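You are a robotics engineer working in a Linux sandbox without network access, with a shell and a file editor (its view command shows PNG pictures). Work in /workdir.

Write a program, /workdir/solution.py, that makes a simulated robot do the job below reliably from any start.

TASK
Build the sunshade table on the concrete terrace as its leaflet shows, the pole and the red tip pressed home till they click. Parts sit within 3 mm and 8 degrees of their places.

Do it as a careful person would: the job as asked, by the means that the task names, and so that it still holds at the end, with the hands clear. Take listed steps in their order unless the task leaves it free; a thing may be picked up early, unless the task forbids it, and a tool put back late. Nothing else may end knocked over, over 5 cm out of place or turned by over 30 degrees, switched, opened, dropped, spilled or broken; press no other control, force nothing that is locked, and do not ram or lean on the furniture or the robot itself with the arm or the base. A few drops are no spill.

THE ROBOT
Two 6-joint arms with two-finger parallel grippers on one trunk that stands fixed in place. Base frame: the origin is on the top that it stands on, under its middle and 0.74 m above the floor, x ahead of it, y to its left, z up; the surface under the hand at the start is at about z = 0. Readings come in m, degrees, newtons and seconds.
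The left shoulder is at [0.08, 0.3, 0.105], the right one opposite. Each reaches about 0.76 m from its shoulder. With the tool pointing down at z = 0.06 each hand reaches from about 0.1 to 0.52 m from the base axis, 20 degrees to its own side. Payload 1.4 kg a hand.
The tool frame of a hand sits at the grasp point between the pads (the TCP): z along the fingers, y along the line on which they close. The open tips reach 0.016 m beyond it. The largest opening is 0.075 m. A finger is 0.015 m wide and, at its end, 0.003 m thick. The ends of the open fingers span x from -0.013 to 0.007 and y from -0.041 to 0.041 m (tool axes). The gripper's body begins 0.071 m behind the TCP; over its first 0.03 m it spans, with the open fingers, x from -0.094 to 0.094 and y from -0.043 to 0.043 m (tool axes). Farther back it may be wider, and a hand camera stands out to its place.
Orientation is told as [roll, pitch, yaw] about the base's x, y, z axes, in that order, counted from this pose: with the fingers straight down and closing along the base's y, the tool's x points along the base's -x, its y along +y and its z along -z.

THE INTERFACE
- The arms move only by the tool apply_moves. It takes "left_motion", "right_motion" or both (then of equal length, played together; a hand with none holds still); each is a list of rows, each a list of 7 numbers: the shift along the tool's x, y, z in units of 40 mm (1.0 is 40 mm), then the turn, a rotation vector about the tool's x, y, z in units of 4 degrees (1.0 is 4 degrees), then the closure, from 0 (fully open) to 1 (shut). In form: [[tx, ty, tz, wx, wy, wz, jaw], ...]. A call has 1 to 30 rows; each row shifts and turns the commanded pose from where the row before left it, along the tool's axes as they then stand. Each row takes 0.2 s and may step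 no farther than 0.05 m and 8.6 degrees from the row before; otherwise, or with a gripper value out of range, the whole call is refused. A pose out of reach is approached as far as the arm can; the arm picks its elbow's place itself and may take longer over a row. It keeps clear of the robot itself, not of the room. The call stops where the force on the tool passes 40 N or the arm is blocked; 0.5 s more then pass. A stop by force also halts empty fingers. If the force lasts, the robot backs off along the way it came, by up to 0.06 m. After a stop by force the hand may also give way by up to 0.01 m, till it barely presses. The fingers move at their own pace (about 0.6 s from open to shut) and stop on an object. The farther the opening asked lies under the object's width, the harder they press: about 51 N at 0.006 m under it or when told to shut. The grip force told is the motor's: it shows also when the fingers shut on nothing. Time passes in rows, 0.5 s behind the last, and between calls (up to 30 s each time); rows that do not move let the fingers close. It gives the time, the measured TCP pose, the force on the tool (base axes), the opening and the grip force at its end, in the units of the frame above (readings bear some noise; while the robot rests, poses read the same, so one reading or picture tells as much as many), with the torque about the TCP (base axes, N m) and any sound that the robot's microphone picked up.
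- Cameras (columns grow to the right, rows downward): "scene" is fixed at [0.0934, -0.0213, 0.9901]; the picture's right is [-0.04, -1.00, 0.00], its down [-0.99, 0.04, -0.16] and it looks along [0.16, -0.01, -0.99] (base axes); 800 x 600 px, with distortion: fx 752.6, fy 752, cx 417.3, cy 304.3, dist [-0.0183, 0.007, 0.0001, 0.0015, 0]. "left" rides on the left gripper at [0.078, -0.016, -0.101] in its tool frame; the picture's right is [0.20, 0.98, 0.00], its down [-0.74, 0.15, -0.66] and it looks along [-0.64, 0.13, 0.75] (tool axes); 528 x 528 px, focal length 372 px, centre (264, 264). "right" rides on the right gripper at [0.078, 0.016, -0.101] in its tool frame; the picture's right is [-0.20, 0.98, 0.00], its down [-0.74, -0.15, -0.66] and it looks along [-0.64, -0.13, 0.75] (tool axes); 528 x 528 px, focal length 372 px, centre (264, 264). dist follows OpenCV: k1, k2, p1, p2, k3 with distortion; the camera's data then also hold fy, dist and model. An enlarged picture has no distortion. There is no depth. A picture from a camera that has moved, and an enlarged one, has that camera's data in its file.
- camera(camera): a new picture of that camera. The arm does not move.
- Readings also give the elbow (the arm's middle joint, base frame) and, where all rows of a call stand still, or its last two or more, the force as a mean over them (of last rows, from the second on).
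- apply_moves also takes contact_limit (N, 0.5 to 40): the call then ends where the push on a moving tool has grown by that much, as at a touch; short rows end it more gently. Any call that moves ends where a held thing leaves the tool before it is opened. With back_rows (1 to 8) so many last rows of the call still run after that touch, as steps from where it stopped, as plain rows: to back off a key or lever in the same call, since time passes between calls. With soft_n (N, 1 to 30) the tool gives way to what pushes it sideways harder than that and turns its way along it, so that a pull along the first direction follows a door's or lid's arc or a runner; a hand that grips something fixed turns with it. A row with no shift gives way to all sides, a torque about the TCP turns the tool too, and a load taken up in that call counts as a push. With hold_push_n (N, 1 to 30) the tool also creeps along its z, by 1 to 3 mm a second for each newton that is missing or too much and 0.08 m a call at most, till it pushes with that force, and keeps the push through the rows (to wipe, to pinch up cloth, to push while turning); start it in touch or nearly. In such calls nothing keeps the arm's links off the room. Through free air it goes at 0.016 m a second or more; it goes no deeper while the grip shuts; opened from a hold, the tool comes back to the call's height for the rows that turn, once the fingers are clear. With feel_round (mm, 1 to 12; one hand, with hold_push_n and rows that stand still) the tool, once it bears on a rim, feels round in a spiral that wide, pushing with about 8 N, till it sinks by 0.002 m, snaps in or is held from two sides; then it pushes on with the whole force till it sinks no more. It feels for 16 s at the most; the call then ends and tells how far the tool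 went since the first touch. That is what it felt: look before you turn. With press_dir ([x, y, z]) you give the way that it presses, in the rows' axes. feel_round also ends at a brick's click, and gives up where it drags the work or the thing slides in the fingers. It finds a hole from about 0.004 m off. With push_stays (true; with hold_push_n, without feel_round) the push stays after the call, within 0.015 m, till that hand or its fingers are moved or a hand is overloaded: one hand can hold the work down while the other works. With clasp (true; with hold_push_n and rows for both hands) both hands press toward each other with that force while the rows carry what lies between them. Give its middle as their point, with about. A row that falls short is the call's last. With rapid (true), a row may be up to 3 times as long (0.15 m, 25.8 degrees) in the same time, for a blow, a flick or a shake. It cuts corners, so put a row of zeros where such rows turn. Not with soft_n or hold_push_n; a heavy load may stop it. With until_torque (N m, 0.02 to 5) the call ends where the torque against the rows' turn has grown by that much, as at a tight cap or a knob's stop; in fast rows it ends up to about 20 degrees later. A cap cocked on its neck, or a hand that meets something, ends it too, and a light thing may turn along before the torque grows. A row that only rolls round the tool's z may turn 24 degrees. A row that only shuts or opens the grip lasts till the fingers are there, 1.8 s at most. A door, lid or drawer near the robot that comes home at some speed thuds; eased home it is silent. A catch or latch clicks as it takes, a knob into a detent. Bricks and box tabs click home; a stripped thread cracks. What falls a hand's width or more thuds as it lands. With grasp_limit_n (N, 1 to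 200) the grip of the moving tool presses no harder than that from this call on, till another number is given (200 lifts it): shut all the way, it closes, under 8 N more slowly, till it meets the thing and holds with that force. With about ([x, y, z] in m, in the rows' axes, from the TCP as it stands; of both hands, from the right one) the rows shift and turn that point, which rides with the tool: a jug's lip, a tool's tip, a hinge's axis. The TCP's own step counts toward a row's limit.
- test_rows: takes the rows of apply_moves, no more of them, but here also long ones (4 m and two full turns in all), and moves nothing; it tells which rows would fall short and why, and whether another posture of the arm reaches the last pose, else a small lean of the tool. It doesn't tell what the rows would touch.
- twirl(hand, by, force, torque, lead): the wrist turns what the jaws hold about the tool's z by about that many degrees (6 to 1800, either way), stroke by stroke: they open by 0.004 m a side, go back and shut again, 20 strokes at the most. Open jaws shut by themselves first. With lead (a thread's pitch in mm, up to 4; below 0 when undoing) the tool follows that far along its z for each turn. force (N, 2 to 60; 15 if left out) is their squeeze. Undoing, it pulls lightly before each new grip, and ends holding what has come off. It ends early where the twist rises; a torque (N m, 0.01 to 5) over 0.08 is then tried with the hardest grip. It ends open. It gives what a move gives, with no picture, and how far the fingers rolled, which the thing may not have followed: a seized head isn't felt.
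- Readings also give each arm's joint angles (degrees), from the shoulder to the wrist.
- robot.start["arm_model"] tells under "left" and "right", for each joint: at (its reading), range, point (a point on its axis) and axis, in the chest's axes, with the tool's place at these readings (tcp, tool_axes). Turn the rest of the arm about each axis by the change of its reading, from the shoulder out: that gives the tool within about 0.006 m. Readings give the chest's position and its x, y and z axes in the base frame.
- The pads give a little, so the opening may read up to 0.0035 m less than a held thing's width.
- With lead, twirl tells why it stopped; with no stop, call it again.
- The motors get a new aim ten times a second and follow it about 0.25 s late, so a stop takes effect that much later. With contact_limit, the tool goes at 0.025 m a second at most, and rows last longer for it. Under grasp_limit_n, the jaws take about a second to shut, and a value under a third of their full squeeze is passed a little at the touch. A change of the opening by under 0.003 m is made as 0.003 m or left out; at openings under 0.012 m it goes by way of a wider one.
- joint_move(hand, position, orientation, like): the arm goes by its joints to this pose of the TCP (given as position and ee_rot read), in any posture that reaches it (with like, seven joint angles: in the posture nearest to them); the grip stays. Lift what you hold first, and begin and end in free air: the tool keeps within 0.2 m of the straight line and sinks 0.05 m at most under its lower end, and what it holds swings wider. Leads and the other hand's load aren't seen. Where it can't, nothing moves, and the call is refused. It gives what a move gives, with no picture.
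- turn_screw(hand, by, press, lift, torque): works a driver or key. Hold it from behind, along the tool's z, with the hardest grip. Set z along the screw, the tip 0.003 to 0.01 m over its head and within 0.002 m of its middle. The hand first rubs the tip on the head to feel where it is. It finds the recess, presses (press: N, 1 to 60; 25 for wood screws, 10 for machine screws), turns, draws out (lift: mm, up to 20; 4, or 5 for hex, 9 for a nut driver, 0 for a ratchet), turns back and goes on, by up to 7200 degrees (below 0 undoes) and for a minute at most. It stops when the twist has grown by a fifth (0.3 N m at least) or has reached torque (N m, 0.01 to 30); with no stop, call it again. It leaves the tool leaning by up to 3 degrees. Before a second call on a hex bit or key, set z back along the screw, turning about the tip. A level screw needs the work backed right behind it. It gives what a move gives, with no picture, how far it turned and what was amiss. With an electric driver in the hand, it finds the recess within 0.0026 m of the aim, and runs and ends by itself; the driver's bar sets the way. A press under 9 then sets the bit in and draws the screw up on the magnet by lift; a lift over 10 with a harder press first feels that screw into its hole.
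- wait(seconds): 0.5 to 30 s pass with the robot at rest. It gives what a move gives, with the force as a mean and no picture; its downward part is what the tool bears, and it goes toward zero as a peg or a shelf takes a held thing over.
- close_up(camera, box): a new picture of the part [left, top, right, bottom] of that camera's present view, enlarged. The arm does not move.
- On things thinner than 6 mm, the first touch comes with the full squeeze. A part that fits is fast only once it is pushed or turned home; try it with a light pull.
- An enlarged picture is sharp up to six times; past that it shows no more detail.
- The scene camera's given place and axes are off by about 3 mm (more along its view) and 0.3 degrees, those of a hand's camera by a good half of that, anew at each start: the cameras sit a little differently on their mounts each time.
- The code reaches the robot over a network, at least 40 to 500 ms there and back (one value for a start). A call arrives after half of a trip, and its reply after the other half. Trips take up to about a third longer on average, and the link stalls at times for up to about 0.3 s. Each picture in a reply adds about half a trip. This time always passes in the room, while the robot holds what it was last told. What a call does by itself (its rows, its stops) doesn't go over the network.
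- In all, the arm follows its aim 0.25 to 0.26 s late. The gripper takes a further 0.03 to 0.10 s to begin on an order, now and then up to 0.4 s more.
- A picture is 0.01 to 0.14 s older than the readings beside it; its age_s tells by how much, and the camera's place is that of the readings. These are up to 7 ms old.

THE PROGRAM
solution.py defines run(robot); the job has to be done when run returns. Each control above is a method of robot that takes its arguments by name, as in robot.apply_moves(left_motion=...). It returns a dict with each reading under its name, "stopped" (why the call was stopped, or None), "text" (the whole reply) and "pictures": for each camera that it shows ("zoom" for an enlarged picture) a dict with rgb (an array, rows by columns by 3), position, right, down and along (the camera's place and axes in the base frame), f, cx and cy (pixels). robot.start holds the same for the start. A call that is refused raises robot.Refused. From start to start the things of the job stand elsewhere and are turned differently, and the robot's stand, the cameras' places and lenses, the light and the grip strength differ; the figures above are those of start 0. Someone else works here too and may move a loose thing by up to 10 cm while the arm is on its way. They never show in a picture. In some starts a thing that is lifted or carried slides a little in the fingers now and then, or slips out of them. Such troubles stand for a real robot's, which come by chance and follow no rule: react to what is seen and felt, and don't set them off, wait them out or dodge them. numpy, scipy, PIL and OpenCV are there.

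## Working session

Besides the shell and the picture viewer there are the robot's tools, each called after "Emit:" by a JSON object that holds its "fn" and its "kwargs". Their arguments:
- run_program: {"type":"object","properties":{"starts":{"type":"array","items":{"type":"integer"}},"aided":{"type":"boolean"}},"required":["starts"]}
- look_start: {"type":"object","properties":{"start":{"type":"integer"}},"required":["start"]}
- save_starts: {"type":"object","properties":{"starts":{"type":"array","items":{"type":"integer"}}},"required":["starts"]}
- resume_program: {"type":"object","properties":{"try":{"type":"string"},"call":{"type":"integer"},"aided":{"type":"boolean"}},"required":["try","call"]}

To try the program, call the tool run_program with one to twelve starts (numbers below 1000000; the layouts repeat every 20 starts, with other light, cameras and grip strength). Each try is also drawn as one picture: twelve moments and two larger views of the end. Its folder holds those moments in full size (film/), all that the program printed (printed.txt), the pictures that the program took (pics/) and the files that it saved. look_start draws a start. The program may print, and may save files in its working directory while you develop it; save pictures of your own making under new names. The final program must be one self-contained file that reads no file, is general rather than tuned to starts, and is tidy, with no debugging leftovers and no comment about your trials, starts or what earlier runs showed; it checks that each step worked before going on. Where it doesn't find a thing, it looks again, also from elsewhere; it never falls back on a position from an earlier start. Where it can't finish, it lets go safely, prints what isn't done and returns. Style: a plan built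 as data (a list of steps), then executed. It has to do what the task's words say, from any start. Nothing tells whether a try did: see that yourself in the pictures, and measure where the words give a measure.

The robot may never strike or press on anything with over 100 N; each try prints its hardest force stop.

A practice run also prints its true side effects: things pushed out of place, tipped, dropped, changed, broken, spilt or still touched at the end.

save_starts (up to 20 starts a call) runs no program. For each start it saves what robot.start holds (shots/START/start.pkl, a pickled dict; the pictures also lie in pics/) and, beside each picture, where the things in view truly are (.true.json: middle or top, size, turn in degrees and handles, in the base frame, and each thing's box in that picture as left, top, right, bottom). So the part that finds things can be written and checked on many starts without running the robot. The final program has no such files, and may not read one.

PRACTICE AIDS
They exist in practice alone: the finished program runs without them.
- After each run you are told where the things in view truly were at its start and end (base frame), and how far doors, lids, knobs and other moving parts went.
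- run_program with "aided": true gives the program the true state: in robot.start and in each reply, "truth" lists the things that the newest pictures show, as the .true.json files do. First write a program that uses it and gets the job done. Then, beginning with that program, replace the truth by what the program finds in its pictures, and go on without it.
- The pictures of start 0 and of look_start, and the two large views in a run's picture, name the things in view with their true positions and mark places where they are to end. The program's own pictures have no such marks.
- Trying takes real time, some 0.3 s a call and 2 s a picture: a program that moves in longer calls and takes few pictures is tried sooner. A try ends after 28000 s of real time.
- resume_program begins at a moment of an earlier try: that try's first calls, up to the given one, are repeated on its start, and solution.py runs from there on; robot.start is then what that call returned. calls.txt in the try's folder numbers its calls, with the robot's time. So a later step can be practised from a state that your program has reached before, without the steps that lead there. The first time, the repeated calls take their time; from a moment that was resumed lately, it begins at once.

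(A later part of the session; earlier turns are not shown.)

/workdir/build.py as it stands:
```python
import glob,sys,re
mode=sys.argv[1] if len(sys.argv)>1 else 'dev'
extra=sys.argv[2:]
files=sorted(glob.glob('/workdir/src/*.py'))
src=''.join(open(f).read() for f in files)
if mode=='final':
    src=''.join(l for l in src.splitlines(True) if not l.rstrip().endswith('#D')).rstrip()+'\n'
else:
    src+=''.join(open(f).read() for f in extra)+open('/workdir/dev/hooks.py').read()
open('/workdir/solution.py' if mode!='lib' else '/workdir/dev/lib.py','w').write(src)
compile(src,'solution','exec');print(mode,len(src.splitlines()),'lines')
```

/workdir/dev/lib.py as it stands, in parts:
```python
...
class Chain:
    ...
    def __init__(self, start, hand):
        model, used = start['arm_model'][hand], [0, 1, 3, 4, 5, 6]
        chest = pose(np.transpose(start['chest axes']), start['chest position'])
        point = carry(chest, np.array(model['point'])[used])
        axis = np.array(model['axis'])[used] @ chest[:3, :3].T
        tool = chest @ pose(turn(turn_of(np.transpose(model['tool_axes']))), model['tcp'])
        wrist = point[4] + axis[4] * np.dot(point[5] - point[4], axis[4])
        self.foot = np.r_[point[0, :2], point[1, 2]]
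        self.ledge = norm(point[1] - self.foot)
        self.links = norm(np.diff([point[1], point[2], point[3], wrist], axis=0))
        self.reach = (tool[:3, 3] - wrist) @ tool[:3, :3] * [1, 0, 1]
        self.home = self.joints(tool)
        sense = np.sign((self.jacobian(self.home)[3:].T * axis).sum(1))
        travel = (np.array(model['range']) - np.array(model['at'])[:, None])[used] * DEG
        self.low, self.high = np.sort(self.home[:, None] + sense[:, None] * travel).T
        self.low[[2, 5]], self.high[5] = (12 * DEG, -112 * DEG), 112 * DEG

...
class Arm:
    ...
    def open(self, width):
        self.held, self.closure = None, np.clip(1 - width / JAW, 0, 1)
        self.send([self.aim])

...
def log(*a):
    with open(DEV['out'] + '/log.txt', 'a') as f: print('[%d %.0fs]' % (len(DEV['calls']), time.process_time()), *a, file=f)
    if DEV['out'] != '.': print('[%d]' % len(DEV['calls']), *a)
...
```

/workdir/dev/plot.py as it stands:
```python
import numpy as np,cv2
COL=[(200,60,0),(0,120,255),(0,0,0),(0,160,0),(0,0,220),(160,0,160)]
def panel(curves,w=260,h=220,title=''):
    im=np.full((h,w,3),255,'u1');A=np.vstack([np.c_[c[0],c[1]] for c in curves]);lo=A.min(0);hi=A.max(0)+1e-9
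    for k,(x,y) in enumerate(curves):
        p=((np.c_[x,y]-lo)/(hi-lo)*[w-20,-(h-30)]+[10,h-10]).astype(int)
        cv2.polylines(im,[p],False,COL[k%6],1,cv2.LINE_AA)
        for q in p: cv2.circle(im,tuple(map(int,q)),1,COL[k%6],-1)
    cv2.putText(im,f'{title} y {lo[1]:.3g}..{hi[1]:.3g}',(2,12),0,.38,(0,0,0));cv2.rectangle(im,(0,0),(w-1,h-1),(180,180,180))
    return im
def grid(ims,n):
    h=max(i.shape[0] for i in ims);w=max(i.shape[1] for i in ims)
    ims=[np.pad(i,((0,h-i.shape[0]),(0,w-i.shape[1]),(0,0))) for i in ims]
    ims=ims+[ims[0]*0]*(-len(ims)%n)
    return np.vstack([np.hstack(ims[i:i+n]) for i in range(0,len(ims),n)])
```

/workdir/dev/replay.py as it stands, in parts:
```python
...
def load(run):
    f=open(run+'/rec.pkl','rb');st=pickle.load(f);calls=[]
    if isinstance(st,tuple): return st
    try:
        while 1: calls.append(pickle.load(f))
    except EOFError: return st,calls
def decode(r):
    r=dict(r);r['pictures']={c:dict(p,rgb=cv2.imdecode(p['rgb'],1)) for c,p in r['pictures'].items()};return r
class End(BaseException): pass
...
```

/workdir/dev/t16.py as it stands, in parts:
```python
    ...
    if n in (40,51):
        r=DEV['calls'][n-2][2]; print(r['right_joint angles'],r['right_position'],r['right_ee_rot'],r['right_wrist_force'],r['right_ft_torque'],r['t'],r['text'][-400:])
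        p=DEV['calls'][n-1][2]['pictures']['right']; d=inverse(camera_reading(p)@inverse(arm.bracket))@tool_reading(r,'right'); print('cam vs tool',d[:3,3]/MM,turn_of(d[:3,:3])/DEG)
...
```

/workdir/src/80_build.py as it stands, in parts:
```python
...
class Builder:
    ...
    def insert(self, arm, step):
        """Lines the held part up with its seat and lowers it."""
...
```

View /workdir/view/a.png

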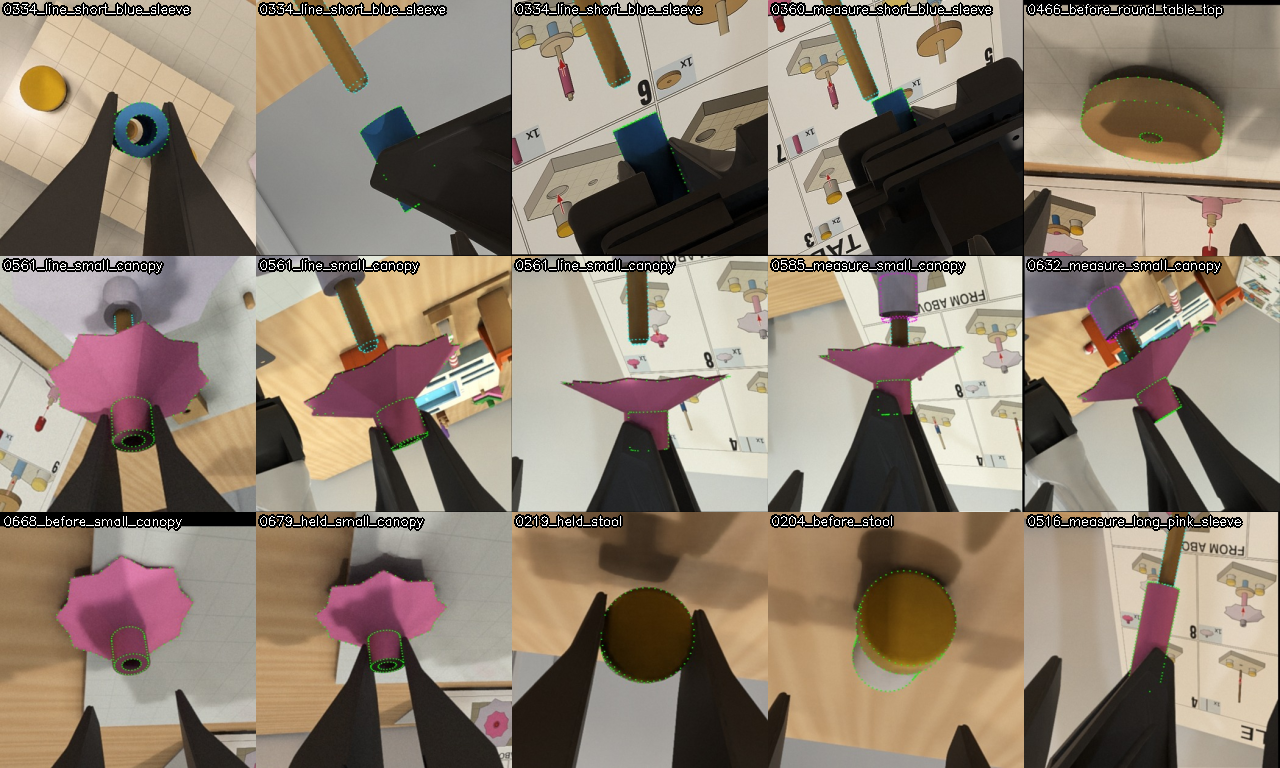

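```bash
cd /workdir; cat > dev/tr.py <<'E'
"""tr.py run name a b: true place of a thing beside the readings"""
import sys;sys.path.insert(0,'dev')
from replay import *
np.set_printoptions(precision=1,suppress=True,linewidth=200)
st,calls=load(sys.argv[1])
for i in range(int(sys.argv[3]),int(sys.argv[4])):
    n,k,r=calls[i];t=[t for t in r.get('truth') or [] if sys.argv[2] in t['name']]
    h=[x for x in k if 'motion' in x]
    s='%d %s'%(i+1,n[:5])
    if h:
        h=h[0][:-7];s+=' %s %d %s %s F%s'%(h[0],len(k[h+'_motion']),np.array(r[h+'_position'])*1e3,np.delete(r[h+'_joint angles'],2),np.array(r[h+'_wrist_force']))
    else: s+=' '+k.get('camera','')
    print(s,*[('T',[round(x*1e3) for x in t['centre']],t['tilt']) for t in t])
E
python3 dev/tr.py runs/018_start5 'short paper' 324 345; python3 dev/tr.py runs/018_start5 'short paper' 357 361;python3 dev/tr.py runs/018_start7 'small can' 554 570; python3 dev/tr.py runs/018_start7 'small can' 583 586
```

```text
325 apply l 1 [335.1  26.1 188.1] [ 64.3  18.3  81.   79.3 124.  -99.1] F[-1.   1.  -0.7] ('T', [330, 21, 184], 2)
326 close left ('T', [330, 20, 184], 2)
327 apply r 30 [ 402.3 -408.   343.7] [-39.5  10.2  58.2  77.6  33.9  -8.9] F[ 0.1 -0.9  1.7] ('T', [330, 20, 184], 2)
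328 apply r 17 [353.4 -74.9 211.2] [ 16.8  17.6  77.2  79.   27.3 -58.6] F[0.7 0.3 0.3] ('T', [330, 20, 184], 2)
329 close right ('T', [330, 20, 184], 2)
330 close right ('T', [330, 20, 184], 2)
331 apply r 30 [ 300.  -264.3  282.2] [ 38.2 -61.3 142.3  13.6 145.8  43.9] F[ 0.5 -0.6 -0.1] ('T', [330, 19, 185], 2)
332 apply r 30 [113.7 -83.4 216.9] [107.2 -35.6 120.9  66.9 146.6  77.5] F[ 0.4  0.3 -0.4] ('T', [330, 19, 185], 2)
333 apply r 5 [112.5 -91.3 210.7] [115.9 -37.5 127.1  68.9 158.3  85. ] F[-0.3  0.2  1.1] ('T', [330, 19, 185], 2)
334 close right ('T', [330, 19, 185], 2)
335 apply l 1 [336.7  24.1 184.7] [ 64.5  18.3  82.3  77.4 125.1 -99.2] F[ 1.1 -2.1  0.2] ('T', [332, 18, 181], 1)
336 apply l 1 [335.9  25.9 186.9] [ 64.5  17.7  82.7  77.4 125.1 -99.2] F[ 0.9 -1.8  1.8] ('T', [331, 20, 183], 1)
337 apply l 1 [335.2  27.  187.1] [ 64.5  17.4  83.1  77.4 125.1 -99.2] F[ 0.9 -0.7  0.4] ('T', [330, 21, 183], 1)
338 apply l 1 [334.4  28.2 182.4] [ 64.6  17.1  84.4  76.5 125.1 -99.2] F[0.5 0.  1.6] ('T', [330, 22, 179], 1)
339 apply l 1 [334.3  27.9 180.2] [ 64.6  17.1  84.9  75.9 125.1 -99.2] F[ 0.5 -0.9  0.6] ('T', [330, 22, 176], 1)
340 apply l 1 [334.2  27.9 180.2] [ 64.6  17.1  84.9  75.9 125.1 -99.2] F[ 1.  -1.  -0.1] ('T', [330, 22, 176], 1)
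341 apply l 1 [334.6  27.4 180.2] [ 64.6  17.2  84.9  75.8 125.1 -99.2] F[-0.1 -0.5 -1. ] ('T', [330, 21, 176], 1)
342 apply l 1 [334.5  28.1 178.4] [ 64.6  17.1  85.3  75.5 125.1 -99.2] F[ 0.4 -0.3  0.3] ('T', [330, 22, 175], 1)
343 apply l 1 [334.7  27.6 178.4] [ 64.6  17.1  85.3  75.3 125.1 -99.2] F[ 0.8 -1.   0.3] ('T', [330, 21, 175], 1)
344 apply l 1 [335.   26.6 178.6] [ 64.6  17.1  85.3  75.1 125.1 -99.2] F[ 0.6 -1.5  0.4] ('T', [330, 21, 175], 1)
345 apply l 1 [335.2  27.3 177.4] [ 64.5  17.1  85.6  75.  125.1 -99.3] F[ 0.2 -1.7  0.1] ('T', [330, 21, 174], 1)
358 apply l 1 [333.6  32.9 177.1] [ 64.5  16.7  86.4  75.6 125.6 -98.7] F[-1.2 -0.5 -0.4] ('T', [328, 26, 173], 0)
359 close right ('T', [328, 27, 173], 1)
360 close right ('T', [328, 27, 173], 1)
361 apply l 1 [332.8  32.8 177.3] [ 64.7  16.7  86.4  75.8 125.6 -98.7] F[ 0.4  0.  -1.1] ('T', [328, 27, 173], 1)
555 apply l 30 [239.3 149.7 232.9] [ 15.3 -33.5 114.9  69.4  40.6 -89.5] F[0.9 0.2 0.1] ('T', [229, 23, 183], 0)
556 apply l 2 [229.9 139.6 233.8] [ 17.5 -34.  115.6  69.7  38.9 -93.1] F[-0.4 -0.5  1. ] ('T', [229, 23, 183], 0)
557 close left ('T', [229, 23, 183], 0)
558 close left ('T', [229, 23, 183], 0)
559 apply l 22 [155.   88.7 204. ] [ 96.4 -44.3 133.   41.3 139.5  17.5] F[ 0.5 -0.8  0.2] ('T', [229, 23, 184], 0)
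560 close left ('T', [229, 23, 184], 0)
561 close left ('T', [229, 23, 184], 0)
562 apply r 1 [227.   17.  205.9] [61.5 10.  75.4 71.8 86.2 -8.1] F[-0.2  1.9  1. ] ('T', [228, 22, 182], 1)
563 apply r 1 [225.9  16.1 204. ] [61.6 10.  75.8 71.8 86.4 -7.8] F[0.9 1.2 0.2] ('T', [227, 21, 180], 1)
564 apply r 1 [225.5  14.6 206.6] [61.5  9.4 75.9 71.8 86.4 -7.6] F[0.9 0.2 0. ] ('T', [227, 20, 183], 1)
565 apply r 1 [224.6  13.6 201. ] [61.5  9.1 77.6 70.9 86.4 -7.6] F[0.6 0.5 1.2] ('T', [226, 19, 177], 1)
566 apply r 1 [225.1  14.  200.9] [61.6  9.  77.8 70.6 86.6 -7.6] F[ 0.5 -0.2 -0.4] ('T', [227, 19, 177], 1)
567 apply r 1 [225.3  14.1 200.8] [61.6  9.  77.8 70.6 86.6 -7.6] F[0.1 0.7 0.2] ('T', [227, 19, 177], 1)
568 apply r 1 [226.   15.5 196.1] [61.6  9.  78.9 69.4 86.6 -7.6] F[1.  0.6 1.1] ('T', [227, 21, 172], 1)
569 apply r 1 [225.9  15.7 190.9] [61.6  8.8 80.4 68.2 86.6 -7.6] F[-0.2  1.5  0.9] ('T', [227, 20, 167], 1)
570 apply r 1 [226.   15.6 188.5] [61.6  8.6 81.1 67.7 86.6 -7.6] F[0.8 1.2 1.4] ('T', [227, 20, 165], 1)
584 close left ('T', [225, 18, 159], 0)
585 close left ('T', [225, 18, 159], 0)
586 apply l 1 [154.6  89.  202.8] [ 96.6 -44.3 133.2  41.3 139.6  17.5] F[ 0.6 -0.6  0.7] ('T', [225, 18, 159], 0)
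```

```bash
cd /workdir; python3 dev/tr.py runs/018_start0 'tip' 932 943;  grep -E "^\[93[3-9]\]|^\[94" runs/018_start0/trace.txt; echo; python3 dev/tr.py runs/018_start1 'tip' 852 864; sed -n '/===== red tip/,$p' runs/018_start1/log.txt | grep -E "^\[8[3-7]" | cut -c1-150; echo;  python3 dev/tr.py runs/018_start5 'tip' 874 882;  sed -n '/===== red tip/,$p' runs/018_start5/log.txt | grep -E "^\[8[3-8]" | cut -c1-150
```

```text
933 apply l 1 [317.8  25.2 170.2] [ 45.  -18.8 160.3 -54.7  86.6   2.4] F[-0.5  0.6  3.9] ('T', [331, 20, 163], 3)
934 apply l 1 [317.5  25.  170.2] [ 45.1 -18.8 160.3 -54.7  86.6   2.4] F[0.3 0.4 4.3] ('T', [331, 20, 163], 3)
935 close right ('T', [331, 20, 163], 3)
936 close right ('T', [331, 20, 163], 3)
937 apply l 1 [317.5  25.  170.1] [ 45.1 -18.8 160.3 -54.7  86.6   2.4] F[0.2 0.7 4.2] ('T', [331, 20, 163], 3)
938 apply l 2 [317.8  26.5 171.1] [ 44.9 -20.5 159.  -50.   86.6   2.3] F[ 1.5 -2.5  2.8] ('T', [331, 20, 163], 4)
939 apply l 1 [318.   25.3 170.5] [ 45.  -19.7 159.3 -51.6  86.6   2.3] F[-2.   0.9  5.5] ('T', [331, 20, 163], 4)
940 apply r 1 [282.5 -40.3 184.8] [ 61.5 -23.1 128.3  17.2 113.7  -6.7] F[-0.2 -0.1 -0.2] ('T', [331, 20, 163], 4)
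941 apply l 24 [515.2  97.8 126.4] [ 29.5  32.1  66.9  52.2  96.7 -40.6] F[ 9.7  0.5 13.1] ('T', [527, 100, 120], 100)
942 close left ('T', [528, 101, 120], 100)
943 close left ('T', [528, 101, 120], 100)
[94] glide [ -0.9   2.8 -22.5] [ 0.4  0.5 -0. ]
[933] glide [-0.5  0.5 -1. ] [ 0.7  0.6 -0.2]
[934] glide [-0.2  0.7 -1. ] [ 0.7  0.6 -0.2]
[937] glide [ 0.  0. 24.] [ 0. -0. -0.]
[938] glide [ 0.9 -1.  23.3] [-1.2 -1.2  0. ]

853 apply l 1 [325.7 -19.9 163.4] [ 48.7 -12.4 144.8 -34.1  86.2   0.3] F[-0.1 -0.2  2.9] ('T', [330, -30, 166], 3)
854 apply l 1 [325.  -20.3 163.3] [ 48.9 -12.4 145.  -34.3  86.3   0.3] F[-1.3  1.1  2.6] ('T', [330, -30, 166], 3)
855 apply l 1 [325.6 -19.7 163.3] [ 48.8 -12.4 145.2 -34.7  86.3   0.3] F[ 0.3 -0.6  3.2] ('T', [330, -30, 165], 3)
856 apply l 1 [324.6 -19.5 163.6] [ 48.9 -12.7 144.9 -33.7  86.3   0.3] F[ 1.6 -1.7  1.5] ('T', [330, -29, 165], 3)
857 close right ('T', [330, -29, 165], 3)
858 close right ('T', [330, -29, 165], 3)
859 apply l 1 [325.6 -19.3 163.2] [ 48.7 -12.5 144.9 -33.9  86.2   0.3] F[ 0.  -0.9  3.2] ('T', [330, -29, 165], 3)
860 apply l 1 [325.8 -19.7 162.9] [ 48.7 -12.3 145.2 -34.9  86.3   0.3] F[0.  0.9 3.6] ('T', [330, -30, 165], 4)
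861 apply l 1 [325.6 -19.2 163.3] [ 48.7 -12.5 145.  -34.1  86.2   0.3] F[ 0.1 -0.1  2.2] ('T', [330, -29, 165], 3)
862 apply l 1 [322.  -14.7 148.7] [ 48.7 -12.6 145.  -30.4  86.3   0.3] F[ 0.2 -1.   0.4] ('T', [322, -81, 105], 139)
863 apply l 3 [319.8 -11.7 157.7] [ 48.7 -14.7 142.1 -23.2  86.4   0.3] F[-0.7 -0.8 -1.7] ('T', [328, -189, 13], 90)
864 apply l 1 [320.7 -13.5 161.4] [ 48.8 -14.7 141.7 -23.4  86.3   0.2] F[ 0.6  1.2 -0.6] ('T', [328, -190, 13], 90)
[858 156s]   measured [-1.  -1.3  5.2] tilt [-1.6 -1.6] turn -0.1
[858 156s]   support red tip 0.83 0.33 34
[858 156s]   entered, left 3.7
[861 156s]   lowered, left 4.3 drop -0 lever 232
[862 156s] TEXT ['heard: thud'] None
[868 163s]   measured [-2.2  2.1 -2.9] tilt [-0.1 -0. ] turn 0.0
[868 163s]   support red tip 0.39 0.00 49
[871 164s]   measured [-1.8 -2.3 -5.4] tilt [0.4 0.1] turn 0.0
[871 165s]   support red tip 0.15 0.00 52
[873 166s]   measured [-1.3  3.7 -1.8] tilt [-0.   0.3] turn -0.0
[873 166s]   support red tip 0.20 0.00 50
[873 166s] TROUBLE the red tip is not seen at its seat
[875 166s] ===== red tip onto the pole
[879 167s] terrace [ 0.2 -0.2  0. ] 0.0 deg 0.99 157

875 apply l 1 [332.7  28.5 149.9] [ 47.7 -18.8 151.3 -32.7  96.3  -0.6] F[-0.6 -0.3  3.5] ('T', [331, 20, 165], 3)
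876 apply l 1 [332.9  28.3 149.7] [ 47.7 -18.6 151.6 -33.5  96.3  -0.5] F[-1.3  1.6  4.4] ('T', [331, 19, 165], 3)
877 apply l 1 [333.2  28.4 149.5] [ 47.7 -18.6 151.6 -33.6  96.4  -0.6] F[-1.2  2.2  5.3] ('T', [331, 19, 165], 3)
878 apply l 1 [332.3  27.7 149.7] [ 47.9 -18.6 151.6 -33.7  96.5  -0.5] F[-0.6  1.9  3.6] ('T', [331, 19, 165], 3)
879 apply l 1 [331.9  27.5 149.5] [ 48.  -18.6 151.6 -33.6  96.6  -0.6] F[-1.8  0.9  5.5] ('T', [331, 19, 165], 3)
880 apply l 1 [331.4  28.3 149.8] [ 47.9 -19.1 151.  -31.5  96.5  -0.6] F[ 1.9 -1.1  1.7] ('T', [331, 20, 165], 4)
881 apply l 1 [325.4  34.8 129.4] [ 47.9 -19.2 150.9 -26.2  96.5  -0.6] F[ 0.9  0.4 -0.2] ('T', [473, -88, 7], 90)
882 apply l 3 [322.9  37.9 140.9] [ 47.9 -21.7 148.  -19.   96.5  -0.6] F[ 0.5 -0.2 -1.6] ('T', [473, -88, 7], 90)
[872 180s]   measured [0.6 0.7 5.3] tilt [-0.2  0.9] turn -0.3
[872 180s]   support red tip 0.66 0.89 51
[872 180s]   entered, left 0.9
[880 180s]   lowered, left 1.7 drop 0 lever 232
[881 180s] TEXT ['heard: thud'] None
[887 187s]   measured [ 2.  -3.3  2.2] tilt [-0.1  0. ] turn 0.0
[887 187s]   support red tip 0.32 0.00 59
```

```bash
cd /workdir; python3 - <<'E'
import sys;sys.path.insert(0,'dev')
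from replay import *
import lib
from lib import *
st,calls=load('runs/018_start2')
for i in (709,741): 
    n,k,r=calls[i];print([l for l in r['text'].splitlines() if 'reach' in l])
for i in range(704,710): print(calls[i][2].get('right_joint angles'),calls[i][2].get('right_position'))
for i in range(755,762): print(calls[i][2].get('right_joint angles'),calls[i][2].get('right_position'))
print(st['arm_model']['right']['range'])
ims=[]
for run,i in (('5',333),('5',329),('7',560),('0',942),('0',871)):
    st,calls=load('runs/018_start'+run);p=decode(calls[i][2])['pictures']['zoom']['rgb'][...,::-1];ims.append(p)
import glob
st,calls=load('runs/018_start0')
for l in open('runs/018_start0/log.txt'):
    if 'line up' in l and 200<int(l[1:l.index(' ')])<290: ims.append(decode(calls[int(l[1:l.index(' ')])-1][2])['pictures']['zoom']['rgb'][...,::-1])
from plot import grid
cv2.imwrite('view/a.png',grid([cv2.resize(i,(528,528)) for i in ims[:6]],3))
E
```

```text
["right hand out of reach, approached as far as the arm can: row 1 (row 1: the arm would meet the robot's body; short by 0.004 m and 0.0 degrees)"]
["right hand out of reach, approached as far as the arm can: row 1 (row 1: the arm would meet the robot's body; short by 0.006 m and 0.0 degrees)"]
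[73.5, -30.4, 0.0, 148.5, 26.4, 104.0, 15.8] [0.1539, -0.0833, 0.0516]
[74.0, -29.7, 0.0, 148.5, 26.3, 104.0, 16.0] [0.1523, -0.0824, 0.0494]
[73.9, -29.8, 0.0, 148.5, 25.8, 104.0, 16.0] [0.1531, -0.0807, 0.0507]
[74.0, -29.2, 0.0, 150.0, 22.7, 104.0, 16.1] [0.1536, -0.0767, 0.0449]
[74.0, -29.3, 0.0, 150.5, 22.7, 104.0, 16.1] [0.1528, -0.079, 0.0421]
[74.0, -29.3, 0.0, 150.9, 22.4, 104.0, 16.1] [0.1525, -0.0802, 0.04]
[71.8, -22.8, 0.0, 142.2, 31.6, 100.6, 15.5] [0.1528, -0.0785, 0.0499]
[71.9, -21.8, 0.0, 143.9, 28.6, 100.6, 15.6] [0.153, -0.0759, 0.0414]
[71.9, -21.8, 0.0, 143.9, 28.6, 100.5, 15.5] [0.1532, -0.0761, 0.0411]
[71.7, -21.8, 0.0, 144.4, 28.5, 100.4, 15.4] [0.1529, -0.0788, 0.0379]
[71.4, -21.0, 0.0, 146.6, 25.1, 100.3, 15.1] [0.1538, -0.0784, 0.0282]
[71.4, -20.3, 0.0, 147.6, 23.3, 100.2, 15.0] [0.1541, -0.0783, 0.0221]
[71.4, -20.3, 0.0, 148.1, 22.8, 100.3, 15.0] [0.154, -0.0789, 0.0204]
[[-148.0, 173.0], [-88.0, 118.0], [0.0, 0.0], [2.0, 175.0], [-88.0, 88.0], [2.0, 178.0], [-118.0, 118.0]]
```

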